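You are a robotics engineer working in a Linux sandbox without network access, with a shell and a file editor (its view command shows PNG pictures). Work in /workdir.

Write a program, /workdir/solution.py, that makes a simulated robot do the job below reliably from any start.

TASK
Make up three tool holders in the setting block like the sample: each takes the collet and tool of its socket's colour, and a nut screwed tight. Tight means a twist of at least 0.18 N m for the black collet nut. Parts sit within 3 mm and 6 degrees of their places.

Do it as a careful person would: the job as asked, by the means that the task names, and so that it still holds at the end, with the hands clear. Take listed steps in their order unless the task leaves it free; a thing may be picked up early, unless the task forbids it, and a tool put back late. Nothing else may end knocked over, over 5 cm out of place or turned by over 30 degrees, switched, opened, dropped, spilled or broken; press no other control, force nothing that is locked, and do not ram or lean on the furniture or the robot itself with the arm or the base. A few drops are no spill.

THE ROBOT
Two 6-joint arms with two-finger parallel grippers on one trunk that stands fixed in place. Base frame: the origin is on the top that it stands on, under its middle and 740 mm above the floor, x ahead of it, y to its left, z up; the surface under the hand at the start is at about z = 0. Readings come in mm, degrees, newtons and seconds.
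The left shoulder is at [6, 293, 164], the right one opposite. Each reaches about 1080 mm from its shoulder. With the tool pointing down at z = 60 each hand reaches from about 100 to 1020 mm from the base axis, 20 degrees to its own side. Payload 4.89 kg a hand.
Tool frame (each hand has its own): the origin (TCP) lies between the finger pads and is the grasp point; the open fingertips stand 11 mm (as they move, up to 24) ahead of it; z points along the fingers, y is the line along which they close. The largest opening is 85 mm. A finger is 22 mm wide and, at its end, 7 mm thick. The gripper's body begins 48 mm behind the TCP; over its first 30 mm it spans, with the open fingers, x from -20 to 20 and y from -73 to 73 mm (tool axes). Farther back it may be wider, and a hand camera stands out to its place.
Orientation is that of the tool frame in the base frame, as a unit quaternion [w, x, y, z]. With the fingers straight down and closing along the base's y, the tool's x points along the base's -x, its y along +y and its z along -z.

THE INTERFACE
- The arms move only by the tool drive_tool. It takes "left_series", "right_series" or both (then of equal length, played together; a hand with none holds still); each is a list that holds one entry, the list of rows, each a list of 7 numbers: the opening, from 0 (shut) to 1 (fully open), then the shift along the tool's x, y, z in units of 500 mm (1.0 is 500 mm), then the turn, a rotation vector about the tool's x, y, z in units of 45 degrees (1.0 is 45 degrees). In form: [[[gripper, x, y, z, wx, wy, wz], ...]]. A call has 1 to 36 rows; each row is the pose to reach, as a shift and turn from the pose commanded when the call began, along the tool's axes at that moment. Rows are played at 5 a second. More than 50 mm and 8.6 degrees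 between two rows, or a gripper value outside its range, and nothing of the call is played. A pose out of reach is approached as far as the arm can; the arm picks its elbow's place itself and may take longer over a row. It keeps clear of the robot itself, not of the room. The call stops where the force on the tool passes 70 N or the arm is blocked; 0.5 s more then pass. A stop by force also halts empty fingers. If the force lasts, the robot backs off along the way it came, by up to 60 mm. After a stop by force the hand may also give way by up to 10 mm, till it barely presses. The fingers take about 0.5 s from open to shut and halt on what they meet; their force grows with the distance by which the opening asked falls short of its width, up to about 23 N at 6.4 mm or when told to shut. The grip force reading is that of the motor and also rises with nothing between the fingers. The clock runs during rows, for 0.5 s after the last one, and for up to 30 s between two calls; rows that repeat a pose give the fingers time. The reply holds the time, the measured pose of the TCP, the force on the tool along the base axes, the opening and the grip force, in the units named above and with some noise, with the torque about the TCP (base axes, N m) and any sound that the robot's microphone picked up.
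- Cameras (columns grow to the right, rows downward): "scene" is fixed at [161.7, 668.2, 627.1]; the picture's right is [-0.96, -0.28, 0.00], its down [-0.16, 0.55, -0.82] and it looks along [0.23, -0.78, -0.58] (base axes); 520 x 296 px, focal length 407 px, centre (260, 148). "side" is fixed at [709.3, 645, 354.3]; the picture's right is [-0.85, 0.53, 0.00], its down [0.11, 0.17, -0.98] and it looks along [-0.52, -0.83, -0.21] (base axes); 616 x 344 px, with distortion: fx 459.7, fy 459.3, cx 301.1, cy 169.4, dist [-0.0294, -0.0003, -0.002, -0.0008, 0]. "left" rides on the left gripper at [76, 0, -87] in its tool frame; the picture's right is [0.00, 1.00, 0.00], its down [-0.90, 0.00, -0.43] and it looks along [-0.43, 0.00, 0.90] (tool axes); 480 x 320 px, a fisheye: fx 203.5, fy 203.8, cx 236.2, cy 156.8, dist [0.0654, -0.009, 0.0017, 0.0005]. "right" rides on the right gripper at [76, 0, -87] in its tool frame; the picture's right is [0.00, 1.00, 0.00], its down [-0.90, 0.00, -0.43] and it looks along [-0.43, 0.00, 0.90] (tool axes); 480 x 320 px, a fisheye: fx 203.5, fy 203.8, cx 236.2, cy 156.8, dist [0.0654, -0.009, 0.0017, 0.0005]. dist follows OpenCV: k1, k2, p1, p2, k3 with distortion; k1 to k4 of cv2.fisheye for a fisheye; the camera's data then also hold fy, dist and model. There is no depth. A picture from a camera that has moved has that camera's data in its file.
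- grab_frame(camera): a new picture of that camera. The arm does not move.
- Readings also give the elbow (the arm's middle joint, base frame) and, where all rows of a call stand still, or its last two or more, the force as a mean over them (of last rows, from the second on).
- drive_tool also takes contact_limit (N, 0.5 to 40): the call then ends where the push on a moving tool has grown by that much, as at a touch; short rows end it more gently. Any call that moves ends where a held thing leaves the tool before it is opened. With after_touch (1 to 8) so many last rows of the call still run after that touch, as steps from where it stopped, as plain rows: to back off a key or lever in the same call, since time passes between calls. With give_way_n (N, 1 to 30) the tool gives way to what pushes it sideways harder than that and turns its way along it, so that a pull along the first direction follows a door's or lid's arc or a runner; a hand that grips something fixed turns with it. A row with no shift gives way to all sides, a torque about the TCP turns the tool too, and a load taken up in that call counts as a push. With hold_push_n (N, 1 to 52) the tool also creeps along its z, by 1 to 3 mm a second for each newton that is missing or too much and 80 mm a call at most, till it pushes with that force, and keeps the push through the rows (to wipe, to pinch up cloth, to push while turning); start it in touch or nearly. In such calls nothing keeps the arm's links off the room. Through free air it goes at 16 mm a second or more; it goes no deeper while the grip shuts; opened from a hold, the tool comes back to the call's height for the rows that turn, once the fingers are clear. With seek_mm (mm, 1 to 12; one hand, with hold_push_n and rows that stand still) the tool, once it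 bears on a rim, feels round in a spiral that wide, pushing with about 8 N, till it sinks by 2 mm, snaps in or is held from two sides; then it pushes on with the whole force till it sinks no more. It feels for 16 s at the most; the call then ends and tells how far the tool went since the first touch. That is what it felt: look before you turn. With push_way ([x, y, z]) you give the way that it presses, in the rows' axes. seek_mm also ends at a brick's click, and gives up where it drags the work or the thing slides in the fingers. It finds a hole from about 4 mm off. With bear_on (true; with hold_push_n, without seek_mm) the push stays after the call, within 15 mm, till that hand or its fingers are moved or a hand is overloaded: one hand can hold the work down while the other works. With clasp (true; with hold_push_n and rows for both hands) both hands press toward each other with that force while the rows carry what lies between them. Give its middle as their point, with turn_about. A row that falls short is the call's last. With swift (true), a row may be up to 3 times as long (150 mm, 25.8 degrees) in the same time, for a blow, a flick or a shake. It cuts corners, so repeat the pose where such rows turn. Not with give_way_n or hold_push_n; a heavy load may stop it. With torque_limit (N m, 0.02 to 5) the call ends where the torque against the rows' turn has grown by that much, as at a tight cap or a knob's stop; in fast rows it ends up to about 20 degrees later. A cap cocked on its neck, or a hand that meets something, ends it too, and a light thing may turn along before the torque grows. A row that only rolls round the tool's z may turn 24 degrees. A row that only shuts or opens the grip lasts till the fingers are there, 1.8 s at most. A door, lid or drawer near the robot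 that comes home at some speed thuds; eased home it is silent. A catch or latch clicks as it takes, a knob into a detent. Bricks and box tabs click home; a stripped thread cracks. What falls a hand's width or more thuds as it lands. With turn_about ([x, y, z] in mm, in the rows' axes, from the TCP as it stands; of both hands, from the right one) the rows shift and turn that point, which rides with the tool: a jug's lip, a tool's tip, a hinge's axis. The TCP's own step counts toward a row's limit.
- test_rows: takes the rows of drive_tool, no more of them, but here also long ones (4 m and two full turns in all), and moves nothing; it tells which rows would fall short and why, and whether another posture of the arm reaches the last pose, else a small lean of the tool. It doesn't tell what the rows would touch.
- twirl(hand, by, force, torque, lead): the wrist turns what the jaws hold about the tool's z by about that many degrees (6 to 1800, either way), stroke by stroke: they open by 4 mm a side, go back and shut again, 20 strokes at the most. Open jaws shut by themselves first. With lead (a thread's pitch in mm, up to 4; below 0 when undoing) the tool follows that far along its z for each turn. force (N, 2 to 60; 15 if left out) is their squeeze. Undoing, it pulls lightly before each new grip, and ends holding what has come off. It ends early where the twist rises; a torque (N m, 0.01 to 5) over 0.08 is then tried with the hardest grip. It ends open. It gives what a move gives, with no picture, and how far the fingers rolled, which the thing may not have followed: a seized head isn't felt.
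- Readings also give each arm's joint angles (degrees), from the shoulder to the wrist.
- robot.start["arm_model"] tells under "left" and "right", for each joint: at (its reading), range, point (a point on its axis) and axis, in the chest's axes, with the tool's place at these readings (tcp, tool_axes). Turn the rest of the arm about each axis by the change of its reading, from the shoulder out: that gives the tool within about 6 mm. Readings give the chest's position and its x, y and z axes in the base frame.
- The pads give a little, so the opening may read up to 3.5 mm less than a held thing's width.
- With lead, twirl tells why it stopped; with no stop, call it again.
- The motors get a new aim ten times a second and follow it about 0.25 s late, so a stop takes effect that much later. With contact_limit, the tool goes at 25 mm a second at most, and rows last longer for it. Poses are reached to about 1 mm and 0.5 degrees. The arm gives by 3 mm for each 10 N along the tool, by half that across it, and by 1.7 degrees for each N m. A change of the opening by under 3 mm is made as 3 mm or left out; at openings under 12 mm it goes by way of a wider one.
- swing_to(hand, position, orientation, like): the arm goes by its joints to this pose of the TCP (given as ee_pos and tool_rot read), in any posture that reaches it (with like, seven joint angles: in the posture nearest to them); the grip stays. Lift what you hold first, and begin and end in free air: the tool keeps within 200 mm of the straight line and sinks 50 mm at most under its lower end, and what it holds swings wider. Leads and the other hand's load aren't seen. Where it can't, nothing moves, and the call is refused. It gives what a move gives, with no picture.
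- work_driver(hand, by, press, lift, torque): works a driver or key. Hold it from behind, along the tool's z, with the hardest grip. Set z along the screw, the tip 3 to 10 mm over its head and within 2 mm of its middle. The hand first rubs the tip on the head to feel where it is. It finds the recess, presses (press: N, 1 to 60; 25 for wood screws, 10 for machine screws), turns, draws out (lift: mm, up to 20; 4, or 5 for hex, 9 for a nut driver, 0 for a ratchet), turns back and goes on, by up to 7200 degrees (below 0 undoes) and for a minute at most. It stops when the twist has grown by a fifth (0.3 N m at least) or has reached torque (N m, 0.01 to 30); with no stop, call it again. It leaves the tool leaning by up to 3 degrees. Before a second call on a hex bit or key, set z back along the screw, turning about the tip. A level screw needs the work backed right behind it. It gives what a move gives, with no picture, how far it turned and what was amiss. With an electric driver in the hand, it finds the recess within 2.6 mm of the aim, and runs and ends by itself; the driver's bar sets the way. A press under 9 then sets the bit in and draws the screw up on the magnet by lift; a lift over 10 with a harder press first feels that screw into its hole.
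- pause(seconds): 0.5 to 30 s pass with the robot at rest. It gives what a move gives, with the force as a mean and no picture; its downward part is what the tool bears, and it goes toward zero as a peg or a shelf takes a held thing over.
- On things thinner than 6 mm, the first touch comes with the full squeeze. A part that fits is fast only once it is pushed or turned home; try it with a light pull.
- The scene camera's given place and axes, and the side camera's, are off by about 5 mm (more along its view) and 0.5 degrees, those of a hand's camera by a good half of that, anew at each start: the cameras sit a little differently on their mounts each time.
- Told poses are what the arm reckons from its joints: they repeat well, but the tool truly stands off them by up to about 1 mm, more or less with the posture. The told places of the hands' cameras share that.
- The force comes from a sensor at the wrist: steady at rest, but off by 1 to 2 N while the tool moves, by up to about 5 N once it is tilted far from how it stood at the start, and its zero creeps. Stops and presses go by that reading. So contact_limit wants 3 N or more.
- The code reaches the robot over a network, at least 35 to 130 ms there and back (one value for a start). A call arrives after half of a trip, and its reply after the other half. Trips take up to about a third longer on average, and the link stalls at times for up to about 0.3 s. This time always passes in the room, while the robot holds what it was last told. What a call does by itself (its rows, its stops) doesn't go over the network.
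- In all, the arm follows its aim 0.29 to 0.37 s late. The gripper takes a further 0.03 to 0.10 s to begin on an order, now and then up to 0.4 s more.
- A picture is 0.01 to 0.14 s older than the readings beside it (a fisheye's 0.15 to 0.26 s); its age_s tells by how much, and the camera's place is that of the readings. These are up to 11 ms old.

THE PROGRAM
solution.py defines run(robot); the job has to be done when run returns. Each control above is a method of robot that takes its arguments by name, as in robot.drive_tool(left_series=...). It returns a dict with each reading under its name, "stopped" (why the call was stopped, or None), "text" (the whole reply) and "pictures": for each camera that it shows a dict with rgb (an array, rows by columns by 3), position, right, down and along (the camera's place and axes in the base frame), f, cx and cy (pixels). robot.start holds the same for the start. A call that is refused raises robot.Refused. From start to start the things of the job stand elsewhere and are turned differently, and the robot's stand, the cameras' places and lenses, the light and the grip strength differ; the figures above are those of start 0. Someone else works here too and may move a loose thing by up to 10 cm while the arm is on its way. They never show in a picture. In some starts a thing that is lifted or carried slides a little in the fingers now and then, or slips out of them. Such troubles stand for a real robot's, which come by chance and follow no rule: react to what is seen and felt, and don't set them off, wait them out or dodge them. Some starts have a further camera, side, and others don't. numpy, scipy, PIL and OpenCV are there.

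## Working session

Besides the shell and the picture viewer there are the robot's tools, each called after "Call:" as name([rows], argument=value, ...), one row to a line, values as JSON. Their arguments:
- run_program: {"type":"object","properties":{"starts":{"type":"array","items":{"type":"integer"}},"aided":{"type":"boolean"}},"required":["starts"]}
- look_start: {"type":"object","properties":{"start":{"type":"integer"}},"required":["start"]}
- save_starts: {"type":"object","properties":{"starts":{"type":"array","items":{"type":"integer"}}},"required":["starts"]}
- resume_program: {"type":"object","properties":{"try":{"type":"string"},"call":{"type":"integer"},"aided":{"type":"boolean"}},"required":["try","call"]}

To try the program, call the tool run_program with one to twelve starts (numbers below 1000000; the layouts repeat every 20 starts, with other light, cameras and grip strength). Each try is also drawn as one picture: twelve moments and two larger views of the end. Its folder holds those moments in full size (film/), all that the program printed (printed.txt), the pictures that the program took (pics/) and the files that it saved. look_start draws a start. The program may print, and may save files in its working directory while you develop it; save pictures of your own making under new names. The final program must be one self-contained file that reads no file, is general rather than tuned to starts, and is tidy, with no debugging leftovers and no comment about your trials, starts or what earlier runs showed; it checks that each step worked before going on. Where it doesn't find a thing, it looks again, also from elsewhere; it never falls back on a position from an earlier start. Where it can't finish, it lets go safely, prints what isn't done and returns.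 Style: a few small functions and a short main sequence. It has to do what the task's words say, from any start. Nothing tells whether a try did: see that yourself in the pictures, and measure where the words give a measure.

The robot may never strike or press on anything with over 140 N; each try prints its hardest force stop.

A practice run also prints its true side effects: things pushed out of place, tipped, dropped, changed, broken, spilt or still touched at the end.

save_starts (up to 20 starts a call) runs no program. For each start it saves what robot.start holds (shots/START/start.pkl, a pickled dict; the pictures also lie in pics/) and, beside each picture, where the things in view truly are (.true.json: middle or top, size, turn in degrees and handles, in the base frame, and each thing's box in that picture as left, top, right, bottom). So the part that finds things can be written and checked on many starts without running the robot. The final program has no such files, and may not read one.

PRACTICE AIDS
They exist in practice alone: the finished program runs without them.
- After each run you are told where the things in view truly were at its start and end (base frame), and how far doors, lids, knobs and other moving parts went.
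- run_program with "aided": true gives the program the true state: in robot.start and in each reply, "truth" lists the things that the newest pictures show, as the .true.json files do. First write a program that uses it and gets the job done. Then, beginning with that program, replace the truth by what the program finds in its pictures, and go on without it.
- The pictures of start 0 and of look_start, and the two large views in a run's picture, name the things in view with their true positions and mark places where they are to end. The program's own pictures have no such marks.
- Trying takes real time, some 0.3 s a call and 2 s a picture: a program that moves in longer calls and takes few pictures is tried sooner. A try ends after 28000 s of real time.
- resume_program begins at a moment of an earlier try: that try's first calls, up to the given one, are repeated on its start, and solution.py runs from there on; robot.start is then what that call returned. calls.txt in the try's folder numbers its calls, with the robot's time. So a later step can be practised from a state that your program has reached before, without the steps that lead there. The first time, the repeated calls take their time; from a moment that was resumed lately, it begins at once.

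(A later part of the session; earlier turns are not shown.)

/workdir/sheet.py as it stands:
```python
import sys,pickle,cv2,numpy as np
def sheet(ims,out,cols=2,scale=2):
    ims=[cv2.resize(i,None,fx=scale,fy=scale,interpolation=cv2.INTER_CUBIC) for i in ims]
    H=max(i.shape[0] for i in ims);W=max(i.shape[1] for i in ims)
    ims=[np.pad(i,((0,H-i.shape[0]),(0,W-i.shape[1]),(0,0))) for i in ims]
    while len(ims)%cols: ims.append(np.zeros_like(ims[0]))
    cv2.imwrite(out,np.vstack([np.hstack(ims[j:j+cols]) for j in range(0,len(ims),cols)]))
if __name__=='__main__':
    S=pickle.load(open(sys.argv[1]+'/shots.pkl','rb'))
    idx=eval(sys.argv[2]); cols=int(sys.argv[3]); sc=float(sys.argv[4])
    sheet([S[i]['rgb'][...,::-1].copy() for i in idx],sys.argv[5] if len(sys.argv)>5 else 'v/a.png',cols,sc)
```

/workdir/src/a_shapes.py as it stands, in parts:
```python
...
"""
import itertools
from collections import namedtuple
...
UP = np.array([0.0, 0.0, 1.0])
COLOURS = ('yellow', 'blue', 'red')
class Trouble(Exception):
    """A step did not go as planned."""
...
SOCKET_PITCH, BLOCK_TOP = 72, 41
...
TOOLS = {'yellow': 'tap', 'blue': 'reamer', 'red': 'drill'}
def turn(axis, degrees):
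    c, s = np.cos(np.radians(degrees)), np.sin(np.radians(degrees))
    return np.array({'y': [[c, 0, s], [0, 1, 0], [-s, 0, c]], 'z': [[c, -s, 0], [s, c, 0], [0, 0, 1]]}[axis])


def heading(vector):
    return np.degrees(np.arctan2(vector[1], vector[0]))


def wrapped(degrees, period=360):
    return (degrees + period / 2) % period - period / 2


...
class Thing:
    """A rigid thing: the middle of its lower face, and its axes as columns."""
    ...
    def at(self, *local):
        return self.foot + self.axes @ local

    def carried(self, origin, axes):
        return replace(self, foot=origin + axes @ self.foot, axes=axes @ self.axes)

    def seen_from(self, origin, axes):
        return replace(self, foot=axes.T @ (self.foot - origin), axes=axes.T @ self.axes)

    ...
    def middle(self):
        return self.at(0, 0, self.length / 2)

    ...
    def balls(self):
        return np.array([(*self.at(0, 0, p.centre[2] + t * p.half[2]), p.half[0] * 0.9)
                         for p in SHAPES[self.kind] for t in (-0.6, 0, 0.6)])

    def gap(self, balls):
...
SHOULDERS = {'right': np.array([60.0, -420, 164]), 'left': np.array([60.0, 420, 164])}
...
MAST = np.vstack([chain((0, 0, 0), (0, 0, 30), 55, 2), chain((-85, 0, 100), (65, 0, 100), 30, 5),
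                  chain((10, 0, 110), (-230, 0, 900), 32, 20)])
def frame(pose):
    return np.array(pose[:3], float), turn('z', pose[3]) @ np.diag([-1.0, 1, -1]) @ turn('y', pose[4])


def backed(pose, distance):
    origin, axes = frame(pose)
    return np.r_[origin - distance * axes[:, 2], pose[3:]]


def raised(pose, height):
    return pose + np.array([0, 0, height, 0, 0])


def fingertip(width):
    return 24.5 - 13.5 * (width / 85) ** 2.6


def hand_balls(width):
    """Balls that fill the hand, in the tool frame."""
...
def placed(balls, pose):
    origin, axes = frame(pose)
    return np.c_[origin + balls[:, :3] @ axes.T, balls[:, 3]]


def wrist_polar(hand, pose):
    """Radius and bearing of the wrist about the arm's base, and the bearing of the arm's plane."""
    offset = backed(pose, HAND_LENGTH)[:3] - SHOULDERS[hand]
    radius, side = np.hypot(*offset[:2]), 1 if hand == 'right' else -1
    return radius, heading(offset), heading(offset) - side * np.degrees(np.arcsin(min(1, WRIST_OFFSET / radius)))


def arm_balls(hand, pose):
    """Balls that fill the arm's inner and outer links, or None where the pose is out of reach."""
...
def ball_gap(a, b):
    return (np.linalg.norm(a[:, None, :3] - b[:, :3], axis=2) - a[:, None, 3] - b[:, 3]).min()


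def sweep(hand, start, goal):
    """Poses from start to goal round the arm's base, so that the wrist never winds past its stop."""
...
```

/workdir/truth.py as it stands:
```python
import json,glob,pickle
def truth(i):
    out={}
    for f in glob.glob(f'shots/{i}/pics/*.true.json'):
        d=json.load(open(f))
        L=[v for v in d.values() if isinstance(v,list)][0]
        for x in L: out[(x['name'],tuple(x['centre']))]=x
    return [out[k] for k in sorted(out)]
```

```bash
cd /workdir/src && cat > b_arm.py <<'EOF'


# ---------------------------------------------------------------- driving an arm

class Arm:
    def __init__(self, robot, hand):
        self.robot, self.hand, self.reply = robot, hand, robot.start
        self.opening, self.held = 85, None
        self.aim = self.measured()

    def read(self, name):
        return self.reply[f'{self.hand}_{name}']

    def measured(self):
        return np.array(self.read('ee_pos'), float), Rotation.from_quat(np.roll(self.read('tool_rot'), -1)).as_matrix()

    @property
    def pose(self):
        origin, axes = self.aim
        return np.r_[origin, heading(axes[:, 1]) - 90, np.degrees(np.arctan2(-axes[2, 0], -axes[2, 2]))]

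    def series(self, poses):
        origin, axes = self.aim
        rows = [[self.opening / 85, *(axes.T @ (p - origin) / 500), *Rotation.from_matrix(axes.T @ r).as_rotvec(degrees=True) / 45]
                for p, r in map(frame, poses)]
        return {f'{self.hand}_series': [np.array(rows).tolist()]}

    def reaches(self, poses):
        return 'fall short' not in self.robot.test_rows(**self.series(poses))['text']

    def drive(self, poses, **options):
        """Plays the poses as rows; says whether they all ran."""
        self.reply = self.robot.drive_tool(**self.series(poses), **options)
        self.aim = frame(poses[-1])
        arrived = not self.reply['stopped'] and np.linalg.norm(self.measured()[0] - self.aim[0]) < 5
        if not arrived:
            self.aim = self.measured()
        return arrived

    def follow(self, poses, step=45, rest=0, **options):
        way = np.array([self.pose, *poses])
        way[:, 3] = np.unwrap(way[:, 3], period=360)
        legs = np.diff(way, axis=0)
        rows = np.maximum(np.linalg.norm(legs[:, :3], axis=1) / step, np.hypot(legs[:, 3], legs[:, 4]) / 8)
        marks = np.r_[0, np.cumsum(rows + 1e-6)]
        stops = np.r_[np.linspace(0, marks[-1], int(np.ceil(marks[-1])) + 1)[1:], [marks[-1]] * rest]
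        way = np.array([np.interp(stops, marks, column) for column in way.T]).T
        return all(self.drive(way[i:i + 22], **options) for i in range(0, len(way), 22))

    def move(self, *poses, **options):
        if not self.follow(poses, **options):
            raise Trouble(self.reply['stopped'] or 'the arm fell short')

    def settle(self, pose):
        """Moves to the pose, and takes out what the joints fall short by."""
        self.move(pose, rest=2)
        miss = pose[:2] - self.measured()[0][:2]
        if np.hypot(*miss) > 0.35:
            self.move(pose + np.r_[0.7 * miss, 0, 0, 0], rest=2)

    def grip(self, opening):
        self.opening = opening
        self.drive([self.pose] * 2)
        return self.read('grip_width')


# ---------------------------------------------------------------- finding a clear way

class Room:
    """What stands in the way of the right arm."""

    def __init__(self):
        self.things = []
        self.bench = np.array([[-np.inf, -np.inf], [np.inf, np.inf]])
        self.body = MAST

    def all(self, *kinds):
        return [thing for thing in self.things if thing.kind in kinds]

    def clearance(self, pose, hand, but=()):
        """The least room to spare at this pose; the hand is given as balls in the tool frame."""
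        links = arm_balls('right', pose)
        if links is None:
            return -np.inf
        hand = placed(hand, pose)
        whole = np.vstack([hand, links[0][7:], links[1]])
        walls = min((whole[:, 1] - whole[:, 3]).min() - self.bench[0, 1], self.bench[1, 0] - (whole[:, 0] + whole[:, 3]).max())
        far = min(walls - 20, ball_gap(hand, links[0]) - 30, ball_gap(links[1][9:], links[0][:15]) - 35, ball_gap(whole, self.body) - 15)
        if far < 0:
            return far
        near = np.vstack([hand, links[1] + [0, 0, 0, 15]])
        return min(far + 15, (hand[:, 2] - hand[:, 3]).min() + 1.5,
                   *(thing.gap(near) for thing in self.things if thing not in but))


def route(arm, room, goal, onward=()):
    """The lowest clear way up and across to above the goal, or None."""
    hand = hand_balls(arm.opening)
    if arm.held:
        hand = np.vstack([hand, arm.held.balls()])
    for z in max(arm.pose[2], goal[2]) + np.array([0, 20, 45, 80, 120, 180]):
        way = sweep('right', np.r_[arm.pose[:2], z, arm.pose[3:]], np.r_[goal[:2], z, goal[3:]])
        between = [a + (b - a) * t for a, b in zip(way, way[1:]) for t in (0, 0.5)]
        if all(room.clearance(pose, hand) > 14 for pose in between) and arm.reaches([*way, goal, *onward]):
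            return way
    return None


def travel(arm, way, goal):
    if way[0][2] > arm.pose[2] + 1:
        arm.move(way[0])
    arm.move(*way)
    if way[-1][2] > goal[2] + 1:
        arm.move(goal)


def first_reachable(arm, room, options):
    """Travels to the first pose of the first option that the arm can follow, and returns that option."""
    for poses in itertools.islice(options, 12):
        way = route(arm, room, poses[0], poses[1:])
        if way:
            travel(arm, way, poses[0])
            return poses
    raise Trouble('there is no clear way')


Grasp = namedtuple('Grasp', 'width pinch lowest')
GRASPS = {'holder': Grasp(28, 65, 50.5), 'collet': Grasp(22, 28, 18.5), 'nut': Grasp(38, 17, 7),
          'tap': Grasp(8, 58, 38), 'reamer': Grasp(10, 58, 38), 'drill': Grasp(12, 58, 38)}


def grasp_pose(part, yaw, tilt, shift=0):
    """The pads cross the part's axis at its pinch height; no finger reaches below its lowest height."""
    width, pinch, lowest = GRASPS[part.kind]
    across, _, along = frame([0, 0, 0, yaw, tilt])[1].T
    depth = (pinch - lowest - 11 * abs(across @ part.axes[:, 2])) / -(along @ part.axes[:, 2])
    depth = np.clip(depth, 3.5, 20)
    return np.r_[part.at(0, 0, pinch) - (fingertip(width) - depth) * along + shift * across, yaw, tilt]


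def grasp_turns(part):
    """Yaws and tilts at which the pads lie flat against the part."""
    if part.lean < 20:
        return itertools.product(range(0, 360, 15), (0, 15, -15, 30, -30, 45, -45))
    yaw = heading(part.axes[:, 2])
    return [(yaw + 90 - 90 * side, side * (part.lean - slant)) for side in (-1, 1) for slant in (30, 38, 45, 52)]


def put_pose(held, target, yaw):
    """The hand's pose, at this yaw, that stands the held part upright on the target."""
    tilt = np.degrees(np.arctan2(held.axes[0, 2], -held.axes[2, 2]))
    return np.r_[target.foot - frame([0, 0, 0, yaw, tilt])[1] @ held.foot, yaw, tilt]


def put_yaws(held, target):
    """Yaws for putting the part down; a holder's flats have to face the socket's keys."""
    if held.kind != 'holder':
        return np.arange(0, 360, 15)
    upright = frame(put_pose(held, target, 0))[1] @ held.axes
    return heading(target.axes[:, 0]) - heading(upright[:, 0]) + np.array([0, 180])
EOF
cd /workdir && cat > t_plan.py <<'EOF'
import sys,pickle,time
exec(open('src/a_shapes.py').read()+open('src/b_arm.py').read())
from truth import truth
KIND={'tool holder':'holder','collet':'collet','nut':'nut','drill':'drill','reamer':'reamer','tap':'tap','sample':'sample','rack':'rack','stand':'stand','oil can':'can'}
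def from_truth(t):
    k=[v for n,v in KIND.items() if n in t['name']]
    if 'collet nut' in t['name']: k=['nut']
    if 'holder rack' in t['name']: k=['rack']
    if not k: return None
    th=Thing(k[0],np.zeros(3),turn('z',t['yaw'])@turn('y',t['tilt']),next((c for c in COLOURS if t['name'].startswith(c)),None))
    th.foot=np.array(t['centre'])-th.axes[:,2]*t['size'][2]/2
    if k[0]=='sample': th.foot[2]=0
    return th
def layout(i):
    room=Room(); room.things=[x for x in map(from_truth,truth(i)) if x]
    s=room.all('sample')[0].foot
    room.things.append(Thing('block',s-[270,0,0],turn('z',90)))
    if not room.all('rack'): room.things.append(Thing('rack',s+[-240,270,0],turn('z',90)))
    if not room.all('stand'):
        d=room.all('drill')[0]; room.things.append(Thing('stand',d.foot*[1,1,0]-25*d.axes[:,1],d.axes))
    if i==16: room.things+= [Thing('nut',np.array([48.,279,0]))]
    room.bench=np.array([[s[0]-630,s[1]-650],[s[0]+250,s[1]+650]])
    return room
if __name__=='__main__':
  park=np.array([*(SHOULDERS['left']+480*turn('z',float(sys.argv[1]))[:,0])[:2],350,float(sys.argv[1]),0])
  print(park,wrist_polar('left',park))
  for i in range(20):
    room=layout(i); room.body=np.vstack([MAST,*arm_balls('left',park)])
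    out=[]
    t0=time.time()
    for part in room.all(*GRASPS):
        best=(-1e9,)
        for tl in (0,15,30,45,99):
          for (yaw,tilt),shift,extra in itertools.product(grasp_turns(part),(0,-5,5),(18,8)):
            if abs(tilt)!=tl and part.lean<20: continue
            if tl==0 and part.lean<20 and best[0]>=7.9: break
            pose=grasp_pose(part,yaw,tilt,shift); hb=hand_balls(GRASPS[part.kind].width+extra)
            c=room.clearance(pose,hb,[part])
            if c<0: continue
            c=min(c,room.clearance(backed(pose,100),hb,[part]),room.clearance(raised(pose,60),hb,[part]))
            sc=min(c,8)-0.1*abs(tilt)-0.4*abs(shift)-(18-extra)*0.2
            if c>0 and sc>best[0]: best=(sc,c,yaw,tilt,shift,extra)
          if best[0]>8-0.1*(tl+15) or part.lean>20: break
        if best[0]<7.5: out.append('%s%s %s'%(part.kind,part.foot[:2].round(),np.round(best[1:])))
    print(i,'%.0fs'%(time.time()-t0),' | '.join(out),flush=True)
EOF
python3 t_plan.py 110
```

```text
[-104.1696688   871.05245798  350.          110.            0.        ] (np.float64(480.0), np.float64(110.0), np.float64(126.210475076901))
0 2s reamer[ 240. -520.] [ 15.  75. -15.   0.  18.] | collet[ 199. -239.] [22.  0. 15.  0. 18.] | drill[ 254. -472.] [ 9.  0. 15.  0. 18.] | holder[399.   9.] [19. 42. 15.  0. 18.] | collet[ 257. -336.] [17.  0. 15.  0. 18.] | tap[ 269. -424.] [11.  0. 15.  0. 18.]
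1 2s collet[129. -84.] [22.  0. 15.  0. 18.] | collet[  56. -284.] [22. 60. 45.  0. 18.]
2 0s nut[ 131. -306.] [12. 75. 30.  0. 18.]
3 1s collet[ 254. -222.] [ 7.  0.  0.  5. 18.]
4 1s collet[ 181. -198.] [16.  0. 15.  0. 18.] | collet[ 225. -529.] [ 9.  0. 15.  0. 18.]
5 2s nut[ 132. -265.] [12. 30. 30.  0. 18.] | collet[ 343. -206.] [ 4.  0.  0. -5. 18.]
6 1s collet[ 170. -299.] [22. 30. 30.  0. 18.] | collet[ 232. -254.] [22.  0. 15.  0. 18.]
7 0s 
8 1s nut[ 240. -579.] [12.  0. 15.  0. 18.] | nut[ 293. -436.] [12.  0. 15.  0. 18.] | holder[ 394. -232.] [  5.  59. -15.  -5.   8.]
9 1s collet[ 107. -290.] [22. 90. 30.  0. 18.]
10 1s nut[ 186. -213.] [12.  0. 15.  0. 18.] | reamer[ 284. -480.] [10. 45. 15.  0. 18.]
11 1s collet[ 210. -380.] [19.  0. 30.  0. 18.]
12 2s nut[ 183. -193.] [12.  0. 15.  0. 18.] | reamer[ 282. -431.] [14.  0. 15.  0. 18.] | drill[ 257. -387.] [ 9. 30. 15.  0. 18.] | tap[ 232. -344.] [ 9. 45. 15.  0. 18.]
13 1s collet[319. -11.] [ 4. 75.  0.  0. 18.]
14 0s 
15 0s reamer[ 237. -341.] [ 9. 30. 15.  0. 18.]
16 1s collet[  21. -313.] [ 22. 120.  45.   0.  18.] | collet[ 241. -434.] [ 8. 30. 30.  0. 18.] | collet[418. -63.] [  2.  50. -31.   0.   8.]
17 1s collet[ 162. -311.] [21. 45. 30.  0. 18.]
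18 1s collet[  91. -266.] [18. 60. 30.  0. 18.]
19 1s reamer[ 271. -451.] [ 8.  0. 15.  0. 18.] | drill[ 264. -401.] [ 9.  0. 15.  0. 18.] | tap[ 257. -352.] [11. 30. 15.  0. 18.]
```

```bash
cd /workdir && grep -n "twirl" -A3 runs/006_start5/printed.txt runs/007_start5/printed.txt | cut -c1-330 | head -50; grep -h twirl e*.py; python3 sheet.py runs/008_start5 '[0,1,2,-4,-3,-2]' 2 1.5 v/a.png
```

```text
runs/006_start5/printed.txt:2:twirl t 110.8 p [300.7 -58.1 101.7] z [ 0.007  0.005 -1.   ] yaw -20.0 F [0.4, -0.2, -0.1] M [0.03, 0.05, 0.01] w 55.2 gf 0.0 
runs/006_start5/printed.txt-3-23.92249870300293 [38.4, 0.8, 0.0, 128.1, 129.4, 90.1, 58.4]
runs/006_start5/printed.txt-4-   T tool holder [300.0, -58.0, 45.0] yaw -91.0 tilt 0 [8.0, 82.0]
runs/006_start5/printed.txt-5-   T red collet [300.0, -59.0, 77.0] yaw -38.0 tilt 0 [60.0, 93.0]
--
runs/006_start5/printed.txt:8:twirl t 128.3 p [300.5 -58.4 101.2] z [ 0.008  0.004 -1.   ] yaw -40.4 F [-0.1, -0.6, 0.6] M [0.08, -0.02, 0.01] w 55.9 gf 0.1 
runs/006_start5/printed.txt-9-23.105298042297363 [38.5, 0.9, 0.0, 128.1, 129.4, 90.1, 78.9]
runs/006_start5/printed.txt-10-   T tool holder [300.0, -58.0, 45.0] yaw -92.0 tilt 0 [8.0, 82.0]
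runs/006_start5/printed.txt-11-   T red collet [300.0, -59.0, 77.0] yaw -40.0 tilt 0 [60.0, 93.0]
--
runs/006_start5/printed.txt:14:twirl t 145.5 p [300.4 -58.8 100.7] z [ 0.01   0.001 -1.   ] yaw -60.6 F [-0.7, -0.1, -0.3] M [0.0, -0.09, 0.01] w 54.7 gf 0.1 
runs/006_start5/printed.txt-15-24.013453245162964 [38.5, 0.9, 0.0, 128.2, 129.5, 90.3, 99.1]
runs/006_start5/printed.txt-16-   T tool holder [300.0, -59.0, 45.0] yaw -92.0 tilt 0 [8.0, 82.0]
runs/006_start5/printed.txt-17-   T red collet [300.0, -59.0, 77.0] yaw -40.0 tilt 0 [60.0, 93.0]
--
runs/006_start5/printed.txt:20:twirl t 162.2 p [300.4 -58.3 100.4] z [ 0.009 -0.002 -1.   ] yaw -80.5 F [0.2, -0.7, -0.4] M [0.11, 0.03, 0.01] w 54.7 gf 0.1 
runs/006_start5/printed.txt-21-31.252164363861084 [38.7, 1.1, 0.0, 128.0, 129.3, 90.4, 119.2]
runs/006_start5/printed.txt-22-   T tool holder [300.0, -58.0, 45.0] yaw -92.0 tilt 0 [8.0, 82.0]
runs/006_start5/printed.txt-23-   T red collet [300.0, -58.0, 77.0] yaw -40.0 tilt 0 [60.0, 93.0]
--
runs/006_start5/printed.txt:26:twirl t 179.7 p [300.2 -58.5  99.8] z [ 0.008 -0.006 -1.   ] yaw -100.3 F [0.7, 0.5, 0.1] M [-0.06, 0.11, 0.01] w 54.7 gf 0.0 
runs/006_start5/printed.txt-27-25.78033757209778 [38.7, 1.2, 0.0, 128.0, 129.3, 90.5, 139.0]
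runs/006_start5/printed.txt-28-   T tool holder [300.0, -59.0, 45.0] yaw -92.0 tilt 0 [8.0, 82.0]
runs/006_start5/printed.txt-29-   T red collet [300.0, -59.0, 77.0] yaw -40.0 tilt 0 [60.0, 93.0]
--
runs/006_start5/printed.txt:32:twirl t 214.0 p [301.2 -58.2  99.6] z [ 0.004 -0.002 -1.   ] yaw 59.3 F [0.7, -0.8, 0.1] M [0.11, 0.09, 0.0] w 54.7 gf 0.1 it turns too hard, or the strokes slip, at about 0.56 N m
runs/006_start5/printed.txt-33-41.64508295059204 [38.6, 1.3, 0.0, 127.8, 129.2, 90.3, -20.7]
runs/006_start5/printed.txt-34-   T tool holder [300.0, -58.0, 45.0] yaw -91.0 tilt 0 [8.0, 82.0]
runs/006_start5/printed.txt-35-   T red collet [300.0, -59.0, 76.0] yaw -39.0 tilt 0 [60.0, 93.0]
        r = b.call('twirl', hand=h, by=200, force=15, lead=2.0); note(r); b.show(h, 'twirl'); print(b.dt, b.last['right_joint angles']); near(b.snap(h))
```

View /workdir/v/a.png

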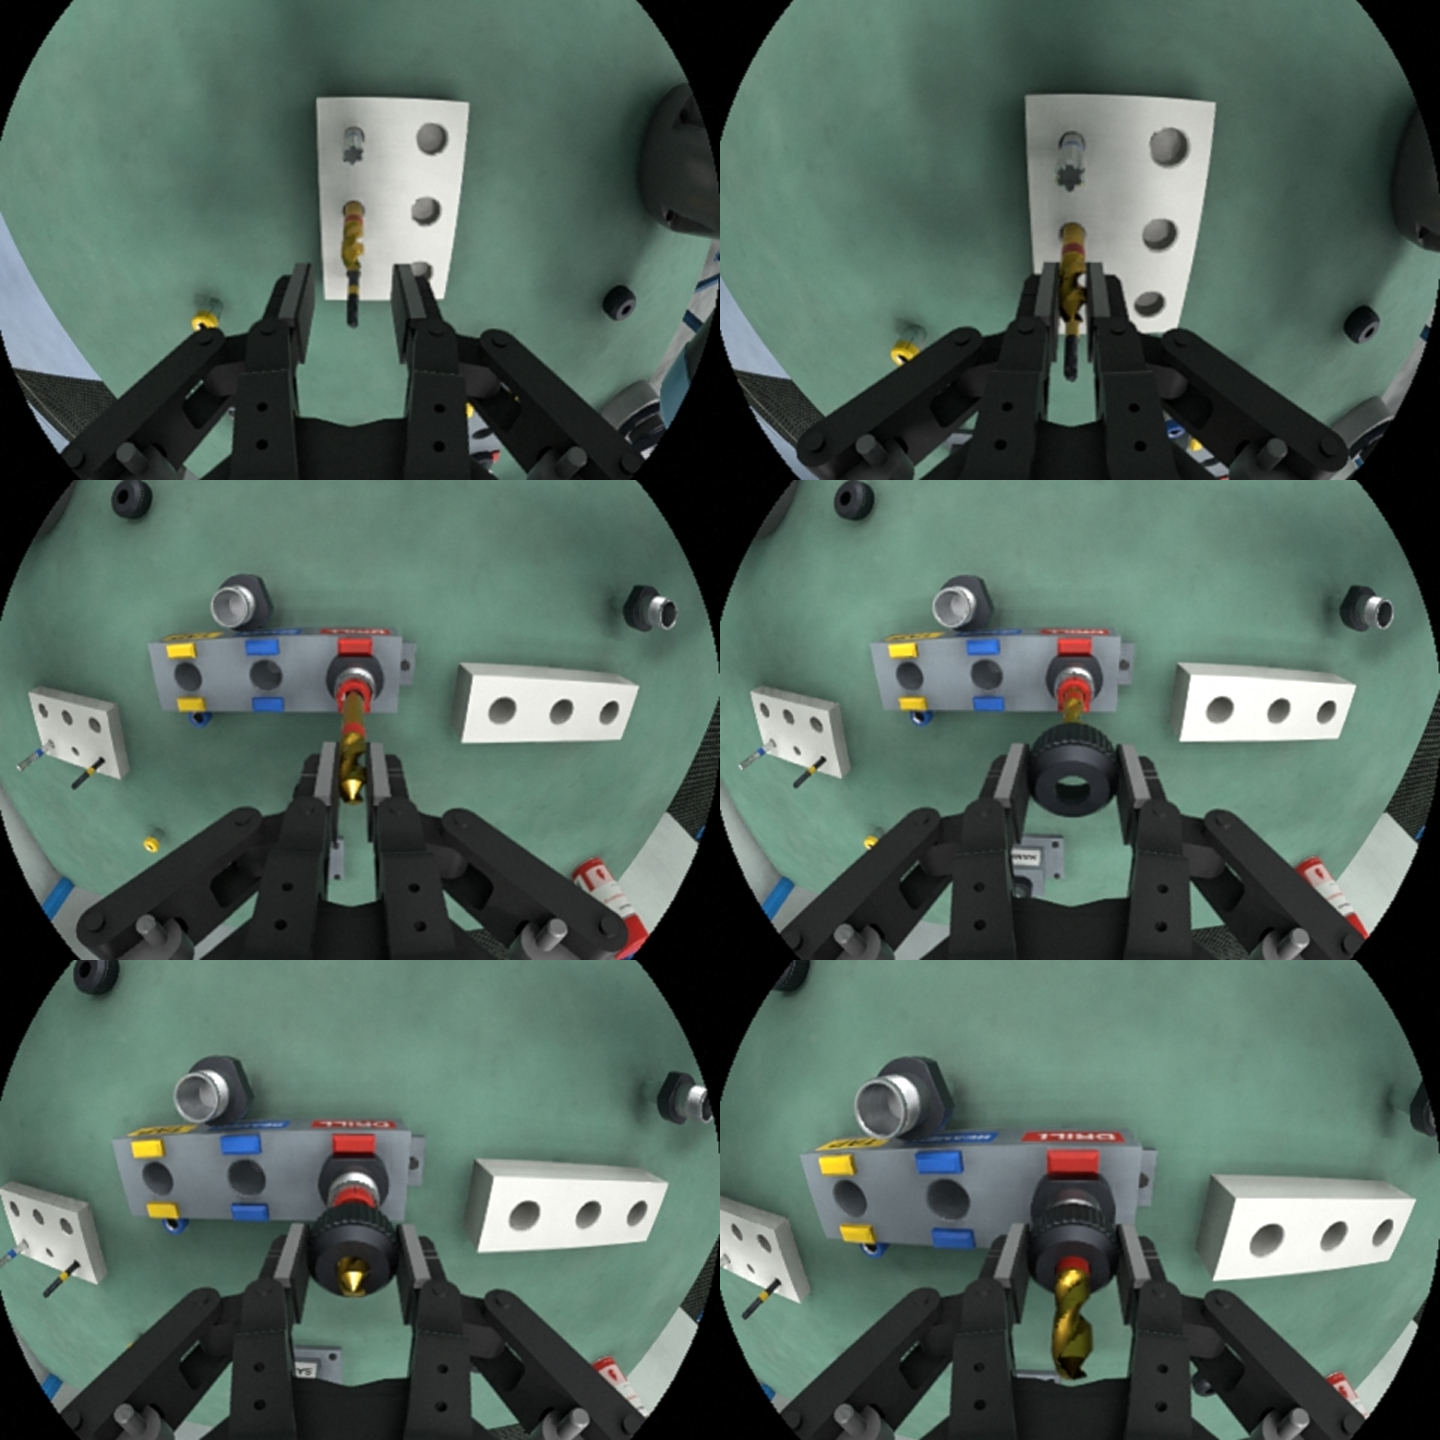

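```bash
cd /workdir/src && python3 - <<'EOF'
s=open('b_arm.py').read()
s=s.replace('import itertools','')
s=s.replace('''def route(arm''','''def best_first(options, clearance, ample=8):
    """Yields the clear ones of the (cost, option) pairs, cheapest first; room short of ample adds to the cost."""
    queue = [(cost, i, False, option) for i, (cost, option) in enumerate(options)]
    heapq.heapify(queue)
    while queue:
        cost, i, checked, option = heapq.heappop(queue)
        if checked:
            yield option
        elif (spare := clearance(option)) > 0:
            heapq.heappush(queue, (cost + max(0, ample - spare), i, True, option))


def route(arm''')
open('b_arm.py','w').write(s)
s=open('a_shapes.py').read()
s=s.replace('import itertools','import heapq\nimport itertools')
open('a_shapes.py','w').write(s)
EOF
cat > dev_eye0.py <<'EOF'

import pickle, time
KIND={'tool holder':'holder','collet':'collet','drill':'drill','reamer':'reamer','tap':'tap','sample':'sample','rack':'rack','stand':'stand','oil can':'can'}
def from_truth(t):
    k=[v for n,v in KIND.items() if n in t['name']]
    if 'collet nut' in t['name']: k=['nut']
    if 'holder rack' in t['name']: k=['rack']
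    if not k: return None
    th=Thing(k[0],np.zeros(3),turn('z',t['yaw'])@turn('y',t['tilt']),next((c for c in COLOURS if t['name'].startswith(c)),None))
    th.foot=np.array(t['centre'])-th.axes[:,2]*t['size'][2]/2
    if k[0]=='sample': th.foot[2]=0
    return th
SHOTS=[]
class Eye:
    def __init__(self, arm, room): self.arm, self.room = arm, room
    def picture(self, tag, thing=None):
        self.arm.reply = self.arm.robot.pause(seconds=0.5)
        r = self.arm.robot.grab_frame(camera='right')
        pic = dict(r['pictures']['right'], tag=tag, truth=r.get('truth'), pose=self.arm.measured(), width=self.arm.read('grip_width'), clock=r['clock'],
                   thing=None if thing is None else (thing.kind, thing.colour, thing.foot, thing.axes))
        SHOTS.append(pic)
        self.true = [x for x in map(from_truth, pic['truth']) if x]
        return pic
    def nearest(self, thing):
        same = [t for t in self.true if t.kind == thing.kind and t.colour == thing.colour]
        return min(same, key=lambda t: np.linalg.norm(t.middle - thing.middle), default=None)
    def survey(self, tag='survey'):
        self.picture(tag)
        for t in self.true:
            if not any(o.kind == t.kind and o.colour == t.colour and np.linalg.norm(o.middle - t.middle) < 15 for o in self.room.things): self.room.things.append(t)
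        if not self.room.all('block') and self.room.all('sample'):
            s = self.room.all('sample')[0].foot
            self.room.things.append(Thing('block', s - [270, 0, 0], turn('z', 90)))
            self.room.bench = np.array([[s[0]-630, s[1]-650], [s[0]+250, s[1]+650]])
    def refind(self, thing, tag):
        self.picture(tag, thing)
        t = self.nearest(thing)
        if t is None: print('  not in view', thing.kind); return False
        d = np.linalg.norm(t.middle - thing.middle)
        if d > 3: print('  MOVED', tag, thing.kind, thing.middle.round(), '->', t.middle.round(), 'lean %.0f' % t.lean, 'hand', self.arm.pose.round())
        thing.foot, thing.axes = t.foot, t.axes
        return d < 6
    def in_hand(self, tag):
        held = self.arm.held
        self.picture(tag, held.carried(*self.arm.measured()))
        t = self.nearest(held.carried(*self.arm.measured()))
        if t is None: print('  held thing not listed'); return
        new = t.seen_from(*self.arm.measured())
        print('  ', tag, held.kind, 'shift', (new.middle - held.middle).round(1), 'lean %.1f' % t.lean, 'w', self.arm.read('grip_width'))
        if t.lean < 1 or True: held.foot = held.foot + new.middle - held.middle
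        if t.lean < 3 and held.kind == 'holder': held.axes = replace(t, axes=turn('z', heading(t.axes[:, 0]))).seen_from(*self.arm.measured()).axes if abs(self.arm.pose[4] - put_pose(held, held, 0)[4]) < 1 else held.axes
EOF
cat > dev_job0.py <<'EOF'


# ---------------------------------------------------------------- the job

PARKED = np.array([-105.0, 870, 350, 110, 0])
SURVEY = [(400, -100, 320, 0, 0), (500, -400, 320, 0, 0), (340, -400, 300, 0, 20), (230, -200, 300, 30, 20),
          (230, 160, 320, 0, 0), (480, 190, 300, 0, 0)]
Seat = namedtuple('Seat', 'height release approach')
SEATS = {'holder': Seat(8, 1, 52), 'collet': Seat(60, 6, 36), 'nut': Seat(78, 0, 84),
         'tap': Seat(60, 1, 44), 'reamer': Seat(60, 1, 44), 'drill': Seat(60, 1, 44)}
HOVER, NEAR = 115, 55


def park(robot):
    arm = Arm(robot, 'left')
    arm.move(*sweep('left', arm.pose, PARKED))
    return np.vstack(arm_balls('left', PARKED))


def turn_cost(arm, pose):
    return abs(wrapped(pose[3] - wrist_polar('right', pose)[2]) - wrapped(arm.pose[3] - wrist_polar('right', arm.pose)[2])) / 200


def put_options(arm, room, held, target):
    seat, hand = SEATS[held.kind], hand_balls(GRASPS[held.kind].width + 12)
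    poses = [put_pose(held, target, yaw) for yaw in put_yaws(held, target)]
    return best_first([(turn_cost(arm, pose), (raised(pose, seat.approach), raised(pose, seat.release))) for pose in poses],
                      lambda poses: min(room.clearance(pose, hand) for pose in poses))


def pick(arm, room, eye, part, target):
    def clearance(option):
        pose, hand = grasp_pose(part, *option[:3]), hand_balls(option[3])
        spare = room.clearance(pose, hand, [part])
        return spare if spare < 0 else min(spare, *(room.clearance(p, hand, [part]) for p in (backed(pose, HOVER), raised(pose, 60))))

    width = GRASPS[part.kind].width
    while True:
        options = [(0.1 * abs(tilt) + 0.4 * abs(shift) + 0.2 * (18 - play) + turn_cost(arm, grasp_pose(part, yaw, tilt)), (yaw, tilt, shift, width + play))
                   for (yaw, tilt), shift, play in itertools.product(grasp_turns(part), (0, -5, 5), (18, 8))]
        for *grasp, opening in itertools.islice(best_first(options, clearance), 40):
            pose = grasp_pose(part, *grasp)
            arm.opening = opening
            if next(put_options(arm, room, part.seen_from(*frame(pose)), target), None) and (way := route(arm, room, backed(pose, HOVER), [pose, raised(pose, 60)])):
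                break
        else:
            raise Trouble('no grasp')
        print('pick', part.kind, part.colour, part.foot.round(), grasp, opening, 't', arm.reply['clock'])
        travel(arm, way, backed(pose, HOVER))
        if not eye.refind(part, 'hover'): continue
        arm.move(backed(grasp_pose(part, *grasp), NEAR))
        if not eye.refind(part, 'near'): arm.move(backed(pose, HOVER)); continue
        break
    pose = grasp_pose(part, *grasp)
    arm.move(pose, step=8, contact_limit=8)
    print('   width', arm.grip(0))
    room.things.remove(part)
    arm.held = part.seen_from(*arm.measured())
    eye.in_hand('gripped')
    arm.move(raised(arm.pose, 60), step=20)
    eye.in_hand('lifted')


def put(arm, room, eye, target):
    seat, width = SEATS[target.kind], GRASPS[target.kind].width
    above, _ = first_reachable(arm, room, put_options(arm, room, arm.held, target))
    eye.in_hand('above')
    yaw = min(put_yaws(arm.held, target), key=lambda yaw: abs(wrapped(yaw - above[3])))
    pose = put_pose(arm.held, target, yaw)
    arm.settle(raised(pose, seat.approach))
    ok = arm.follow([raised(arm.pose, seat.release - seat.approach)], step=5, contact_limit=5)
    print('   put', target.kind, 'yaw %.0f tilt %.0f' % tuple(pose[3:]), ok, 'short %.1f' % (arm.measured()[0][2] - pose[2]), arm.reply['stopped'], arm.read('wrist_force'))
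    arm.grip(width + 12)
    arm.held = None
    arm.move(raised(arm.pose, 65 if target.kind != 'nut' else 85))
    placed = replace(target)
    room.things.append(placed)
    eye.refind(placed, 'placed')
    print('   now', (placed.foot - target.foot).round(1), 'yaw %.0f lean %.0f' % (heading(placed.axes[:, 0]), placed.lean))
    return placed


def tighten(arm, room, eye, nut, target):
    arm.opening = 52
    pose = np.r_[target.foot + 31 * UP, 0, 0]
    first_reachable(arm, room, iter([[raised(pose, 85), pose]]))
    arm.move(pose, step=8, contact_limit=8)
    arm.settle(pose)
    t = time.time()
    r = arm.reply = arm.robot.twirl(hand='right', by=1500, force=15, lead=1.5, torque=0.32)
    arm.aim = arm.measured()
    print('   twirl %.0fs' % (time.time() - t), r['clock'], arm.pose.round(1), ' | '.join(l for l in r['text'].split('\n') if not l.startswith(('left', 'right', 'chest', 'clock')))[:400])
    arm.move(raised(arm.pose, 85))
    eye.refind(nut, 'tight')
    print('   now', (nut.foot - target.foot).round(1))


def job(robot):
    arm, room = Arm(robot, 'right'), Room()
    eye = Eye(arm, room)
    room.body = np.vstack([MAST, park(robot)])
    for pose in SURVEY:
        first_reachable(arm, room, iter([[np.array(pose, float)]]))
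        eye.survey()
    block = room.all('block')[0]
    for yaw, tilt in ((-70, 20), (90, -15), (10, 25)):
        pose = np.array([0, 0, 0, yaw, tilt], float)
        axes = frame(pose)[1]
        pose[:3] = block.at(0, 0, BLOCK_TOP) - axes @ ([76, 0, -87] + 270 * np.array([-0.33, 0, 0.94]))
        first_reachable(arm, room, iter([[pose]]))
        eye.survey('block')
    print('things', sorted(t.kind for t in room.things), 't', arm.reply['clock'])
    loose = room.all(*GRASPS)
    def target(kind, colour):
        return Thing(kind, block.at((COLOURS.index(colour) - 1) * SOCKET_PITCH, 0, SEATS[kind].height), block.axes, None if kind in ('holder', 'nut') else colour)
    steps = [target('holder', c) for c in COLOURS] + [target('collet', c) for c in COLOURS] + [target(k, c) for c in COLOURS for k in (TOOLS[c], 'nut')]
    for goal in steps:
        part = min((p for p in loose if p.kind == goal.kind and p.colour == goal.colour), key=lambda p: np.linalg.norm(p.foot - goal.foot))
        loose.remove(part)
        try:
            pick(arm, room, eye, part, goal)
            part = put(arm, room, eye, goal)
            if goal.kind == 'nut': tighten(arm, room, eye, part, goal)
        except Trouble as e:
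            print('TROUBLE', e, arm.pose.round(), arm.read('grip_width'), arm.reply['clock'])
            eye.picture('trouble')
            t = eye.nearest(part); print('   part now', t and (t.middle.round(), t.lean))
            arm.held = None; arm.grip(60); arm.move(raised(arm.pose, 60))
            eye.picture('trouble2')
            t = eye.nearest(part); print('   part now', t and (t.middle.round(), t.lean))
            if goal.kind == 'holder': return


def run(robot):
    t = time.time()
    try:
        job(robot)
    finally:
        pickle.dump(SHOTS, open('shots.pkl', 'wb'))
        print('real time %.0f' % (time.time() - t))
EOF
cat a_shapes.py b_arm.py dev_eye0.py dev_job0.py > ../solution.py; python3 -m py_compile ../solution.py
```

```text
(no output)
```

Call:
run_program(starts=[5], aided=true)

```text
start 5: the program crashed; ended at 11 s after 7 calls; force stops 0; side effects: none; picture: runs/011_start5/film.png
truly, at the start (base frame, mm): tool holder middle [496.0, 16.0, 37.0], turned -14.0 degrees; red collet middle [384.0, -80.0, 17.0], turned -35.0 degrees; red-banded drill middle [401.0, -422.0, 48.0], turned -101.0 degrees; tool holder middle [219.0, 214.0, 37.0], turned 155.0 degrees; blue collet middle [343.0, -206.0, 17.0], turned -147.0 degrees; blue-banded reamer middle [391.0, -471.0, 45.0], turned -101.0 degrees; tool holder middle [241.0, -142.0, 37.0], turned 19.0 degrees; yellow collet middle [549.0, -347.0, 17.0], turned -163.0 degrees; yellow-banded tap middle [410.0, -373.0, 42.0], turned -101.0 degrees; black collet nut middle [553.0, 103.0, 12.0], turned -6.0 degrees; black collet nut middle [132.0, -265.0, 12.0], turned 69.0 degrees; black collet nut middle [451.0, -107.0, 12.0], turned -159.0 degrees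; lid middle [660.0, 370.0, 153.0], turned -90.0 degrees; finished sample chuck middle [570.0, -130.0, 82.0], turned -90.0 degrees; penetrating oil can middle [660.0, 370.0, 81.0], turned -90.0 degrees; holder rack middle [330.0, 140.0, 20.0], turned -90.0 degrees
truly, at the end (base frame, mm): tool holder middle [496.0, 16.0, 37.0], turned -14.0 degrees; red collet middle [384.0, -80.0, 17.0], turned -35.0 degrees; red-banded drill middle [401.0, -422.0, 48.0], turned -101.0 degrees; tool holder middle [219.0, 214.0, 37.0], turned 155.0 degrees; blue collet middle [343.0, -206.0, 17.0], turned -147.0 degrees; blue-banded reamer middle [391.0, -471.0, 45.0], turned -101.0 degrees; tool holder middle [241.0, -142.0, 37.0], turned 19.0 degrees; yellow collet middle [549.0, -347.0, 17.0], turned -163.0 degrees; yellow-banded tap middle [410.0, -373.0, 42.0], turned -101.0 degrees; black collet nut middle [553.0, 103.0, 12.0], turned -6.0 degrees; black collet nut middle [132.0, -265.0, 12.0], turned 69.0 degrees; black collet nut middle [451.0, -107.0, 12.0], turned -159.0 degrees; finished sample chuck middle [570.0, -130.0, 82.0], turned -90.0 degrees; holder rack middle [330.0, 140.0, 20.0], turned -90.0 degrees; tool stand middle [376.0, -418.0, 11.0], turned -101.0 degrees
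real time 15
Traceback (most recent call last):
  File "solution.py", line 569, in run
    job(robot)
    ~~~^^^^^^^
  File "solution.py", line 536, in job
    eye.survey()
    ~~~~~~~~~~^^
  File "solution.py", line 409, in survey
    self.picture(tag)
    ~~~~~~~~~~~~^^^^^
  File "solution.py", line 400, in picture
    pic = dict(r['pictures']['right'], tag=tag, truth=r.get('truth'), pose=self.arm.measured(), width=self.arm.read('grip_width'), clock=r['clock'],
                                                                                                                                         ~^^^^^^^^^
KeyError: 'clock'
```

```bash
cd /workdir/src && sed -i "s/clock=r\['clock'\],/clock=self.arm.reply['clock'],/" dev_eye0.py && cat a_shapes.py b_arm.py dev_eye0.py dev_job0.py > ../solution.py
```

```text
(no output)
```

Call:
run_program(starts=[5], aided=true)

```text
start 5: the program crashed; ended at 16 s after 14 calls; force stops 0; side effects: none; picture: runs/012_start5/film.png
truly, at the start (base frame, mm): tool holder middle [496.0, 16.0, 37.0], turned -14.0 degrees; red collet middle [384.0, -80.0, 17.0], turned -35.0 degrees; red-banded drill middle [401.0, -422.0, 48.0], turned -101.0 degrees; tool holder middle [219.0, 214.0, 37.0], turned 155.0 degrees; blue collet middle [343.0, -206.0, 17.0], turned -147.0 degrees; blue-banded reamer middle [391.0, -471.0, 45.0], turned -101.0 degrees; tool holder middle [241.0, -142.0, 37.0], turned 19.0 degrees; yellow collet middle [549.0, -347.0, 17.0], turned -163.0 degrees; yellow-banded tap middle [410.0, -373.0, 42.0], turned -101.0 degrees; black collet nut middle [553.0, 103.0, 12.0], turned -6.0 degrees; black collet nut middle [132.0, -265.0, 12.0], turned 69.0 degrees; black collet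 nut middle [451.0, -107.0, 12.0], turned -159.0 degrees; lid middle [660.0, 370.0, 153.0], turned -90.0 degrees; finished sample chuck middle [570.0, -130.0, 82.0], turned -90.0 degrees; penetrating oil can middle [660.0, 370.0, 81.0], turned -90.0 degrees; holder rack middle [330.0, 140.0, 20.0], turned -90.0 degrees
truly, at the end (base frame, mm): tool holder middle [496.0, 16.0, 37.0], turned -14.0 degrees; red collet middle [384.0, -80.0, 17.0], turned -35.0 degrees; red-banded drill middle [401.0, -422.0, 48.0], turned -101.0 degrees; tool holder middle [219.0, 214.0, 37.0], turned 155.0 degrees; blue collet middle [343.0, -206.0, 17.0], turned -147.0 degrees; blue-banded reamer middle [391.0, -471.0, 45.0], turned -101.0 degrees; tool holder middle [241.0, -142.0, 37.0], turned 19.0 degrees; yellow collet middle [549.0, -347.0, 17.0], turned -163.0 degrees; yellow-banded tap middle [410.0, -373.0, 42.0], turned -101.0 degrees; black collet nut middle [553.0, 103.0, 12.0], turned -6.0 degrees; black collet nut middle [132.0, -265.0, 12.0], turned 69.0 degrees; black collet nut middle [451.0, -107.0, 12.0], turned -159.0 degrees; tool stand middle [376.0, -418.0, 11.0], turned -101.0 degrees; finished sample chuck middle [570.0, -130.0, 82.0], turned -90.0 degrees
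real time 21
Traceback (most recent call last):
  File "solution.py", line 569, in run
    job(robot)
    ~~~^^^^^^^
  File "solution.py", line 535, in job
    first_reachable(arm, room, iter([[np.array(pose, float)]]))
    ~~~~~~~~~~~~~~~^^^^^^^^^^^^^^^^^^^^^^^^^^^^^^^^^^^^^^^^^^^^
  File "solution.py", line 343, in first_reachable
    travel(arm, way, poses[0])
    ~~~~~~^^^^^^^^^^^^^^^^^^^^
  File "solution.py", line 335, in travel
    arm.move(goal)
    ~~~~~~~~^^^^^^
  File "solution.py", line 260, in move
    if not self.follow(poses, **options):
           ~~~~~~~~~~~^^^^^^^^^^^^^^^^^^
  File "solution.py", line 257, in follow
    return all(self.drive(way[i:i + 22], **options) for i in range(0, len(way), 22))
  File "solution.py", line 257, in <genexpr>
    return all(self.drive(way[i:i + 22], **options) for i in range(0, len(way), 22))
               ~~~~~~~~~~^^^^^^^^^^^^^^^^^^^^^^^^^^
  File "solution.py", line 242, in drive
    self.reply = self.robot.drive_tool(**self.series(poses), **options)
                 ~~~~~~~~~~~~~~~~~~~~~^^^^^^^^^^^^^^^^^^^^^^^^^^^^^^^^^
Refused: row 1 steps farther than a row can; nothing moved
```

```bash
cd /workdir/src && sed -i "s/np.degrees(np.arctan2(-axes\[2, 0\], -axes\[2, 2\]))/np.degrees(np.arctan2(axes[2, 0], -axes[2, 2]))/" b_arm.py && cat a_shapes.py b_arm.py dev_eye0.py dev_job0.py > ../solution.py; cd .. ; cat > mock.py <<'EOF'
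import sys,pickle,runpy,copy,numpy as np,os
from scipy.spatial.transform import Rotation as Rot
from truth import truth
class Mock:
    class Refused(Exception): pass
    def __init__(s,i):
        s.start=pickle.load(open(f'shots/{i}/start.pkl','rb')); s.r=dict(s.start); s.T=copy.deepcopy(truth(i)); s.held=None; s.n=0
        s.P={h:(np.array(s.r[h+'_ee_pos'],float),Rot.from_quat(np.roll(s.r[h+'_tool_rot'],-1)).as_matrix()) for h in('left','right')}
    def drive_tool(s,left_series=None,right_series=None,**k):
        h='left' if left_series else 'right'; rows=np.array((left_series or right_series)[0]); p,R=s.P[h]
        d=np.diff(np.vstack([np.zeros(7),rows]),axis=0)
        assert len(rows)<=36 and np.linalg.norm(d[:,1:4],axis=1).max()*500<=50 and np.linalg.norm(d[:,4:],axis=1).max()*45<=8.6,(d*[1,500,500,500,45,45,45]).round(1)
        p2,R2=p+R@rows[-1,1:4]*500,R@Rot.from_rotvec(rows[-1,4:]*45,degrees=True).as_matrix(); s.P[h]=p2,R2
        if h=='right':
            if rows[-1,0]==0 and s.held is None:
                s.held=min(s.T,key=lambda t:np.linalg.norm(np.array(t['centre'])-p-20*R[:,2])); s.loc=R.T@(s.held['centre']-p); s.y0=s.held['yaw']-np.degrees(np.arctan2(R[1,1],R[0,1]))
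            if rows[-1,0]>0: s.held=None
            if s.held is not None: s.held['centre']=list(p2+R2@s.loc); s.held['yaw']=s.y0+np.degrees(np.arctan2(R2[1,1],R2[0,1]))
        s.r=dict(s.r); s.r['clock']+=0.5+0.2*len(rows); s.n+=1
        s.r[h+'_ee_pos']=list(p2); s.r[h+'_tool_rot']=list(np.roll(Rot.from_matrix(R2).as_quat(),1)); s.r[h+'_grip_width']=rows[-1,0]*85
        return s.r
    def test_rows(s,**k): return {'text':'ok'}
    def pause(s,seconds): s.r['clock']+=seconds; return s.r
    def twirl(s,**k): return dict(s.r,text='')
    def grab_frame(s,camera): return {'pictures':{'right':{}},'truth':copy.deepcopy(s.T)}
if __name__=='__main__':
    m=Mock(int(sys.argv[1])); g=runpy.run_path('solution.py'); os.chdir('/tmp'); g['run'](m); print(m.n,m.r['clock'])
EOF
python3 mock.py 4 2>&1 | grep -v "shift\|now" | tail -40
```

```text
   width 0.0
   put holder yaw -71 tilt -0 True short 1.0 None [0.0, 0.0, 0.0]
pick holder None [326. 207.   0.] [315, 0, 0] 46 t 78.10000000000002
   width 0.0
   put holder yaw 285 tilt -0 True short 1.0 None [0.0, 0.0, 0.0]
pick collet yellow [ 225. -529.    0.] [180, -15, 0] 40 t 98.20000000000005
   width 0.0
   put collet yaw 255 tilt -15 True short 6.0 None [0.0, 0.0, 0.0]
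  MOVED placed collet [ 250. -252.   76.] -> [ 250. -252.   82.] lean 0 hand [ 251. -248.  176. -105.  -15.]
pick collet blue [ 181. -198.    0.] [300, -15, 0] 40 t 119.10000000000008
   width 0.0
   put collet yaw 300 tilt -15 True short 6.0 None [0.0, 0.0, 0.0]
  MOVED placed collet [ 250. -180.   76.] -> [ 250. -180.   82.] lean 0 hand [ 248. -176.  176.  -60.  -15.]
pick collet red [ 361. -426.    0.] [225, 0, 0] 40 t 136.80000000000013
   width 0.0
   put collet yaw 285 tilt -0 True short 6.0 None [0.0, 0.0, 0.0]
  MOVED placed collet [ 250. -108.   76.] -> [ 250. -108.   82.] lean 0 hand [ 250. -108.  174.  -75.   -0.]
pick tap yellow [ 303. -366.    4.] [225, 0, 0] 26 t 156.50000000000014
   width 0.0
   put tap yaw 255 tilt -0 True short 1.0 None [0.0, 0.0, 0.0]
pick nut None [ 311. -210.    0.] [0, 0, 0] 56 t 175.40000000000018
   width 0.0
   put nut yaw 0 tilt 0 True short -0.0 None [0.0, 0.0, 0.0]
   twirl 0s 202.10000000000016 [ 250. -252.  109.    0.    0.] 
pick reamer blue [ 304. -466.    4.] [300, 0, 0] 28 t 203.50000000000017
   width 0.0
   put reamer yaw 15 tilt -0 True short 1.0 None [0.0, 0.0, 0.0]
pick nut None [ 398. -170.    0.] [0, 0, 0] 56 t 223.6000000000002
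   width 0.0
   put nut yaw 15 tilt 0 True short 0.0 None [0.0, 0.0, 0.0]
   twirl 0s 248.9000000000002 [ 250. -180.  109.    0.    0.] 
pick drill red [ 303. -416.    4.] [300, 0, 0] 30 t 250.3000000000002
   width 0.0
   put drill yaw 15 tilt -0 True short 1.0 None [0.0, 0.0, 0.0]
pick nut None [ 381. -287.    0.] [345, 0, 0] 56 t 270.40000000000015
   width 0.0
   put nut yaw 15 tilt 0 True short 0.0 None [0.0, 0.0, 0.0]
   twirl 0s 296.5 [ 250. -108.  109.    0.   -0.] 
real time 3
189 297.9
```

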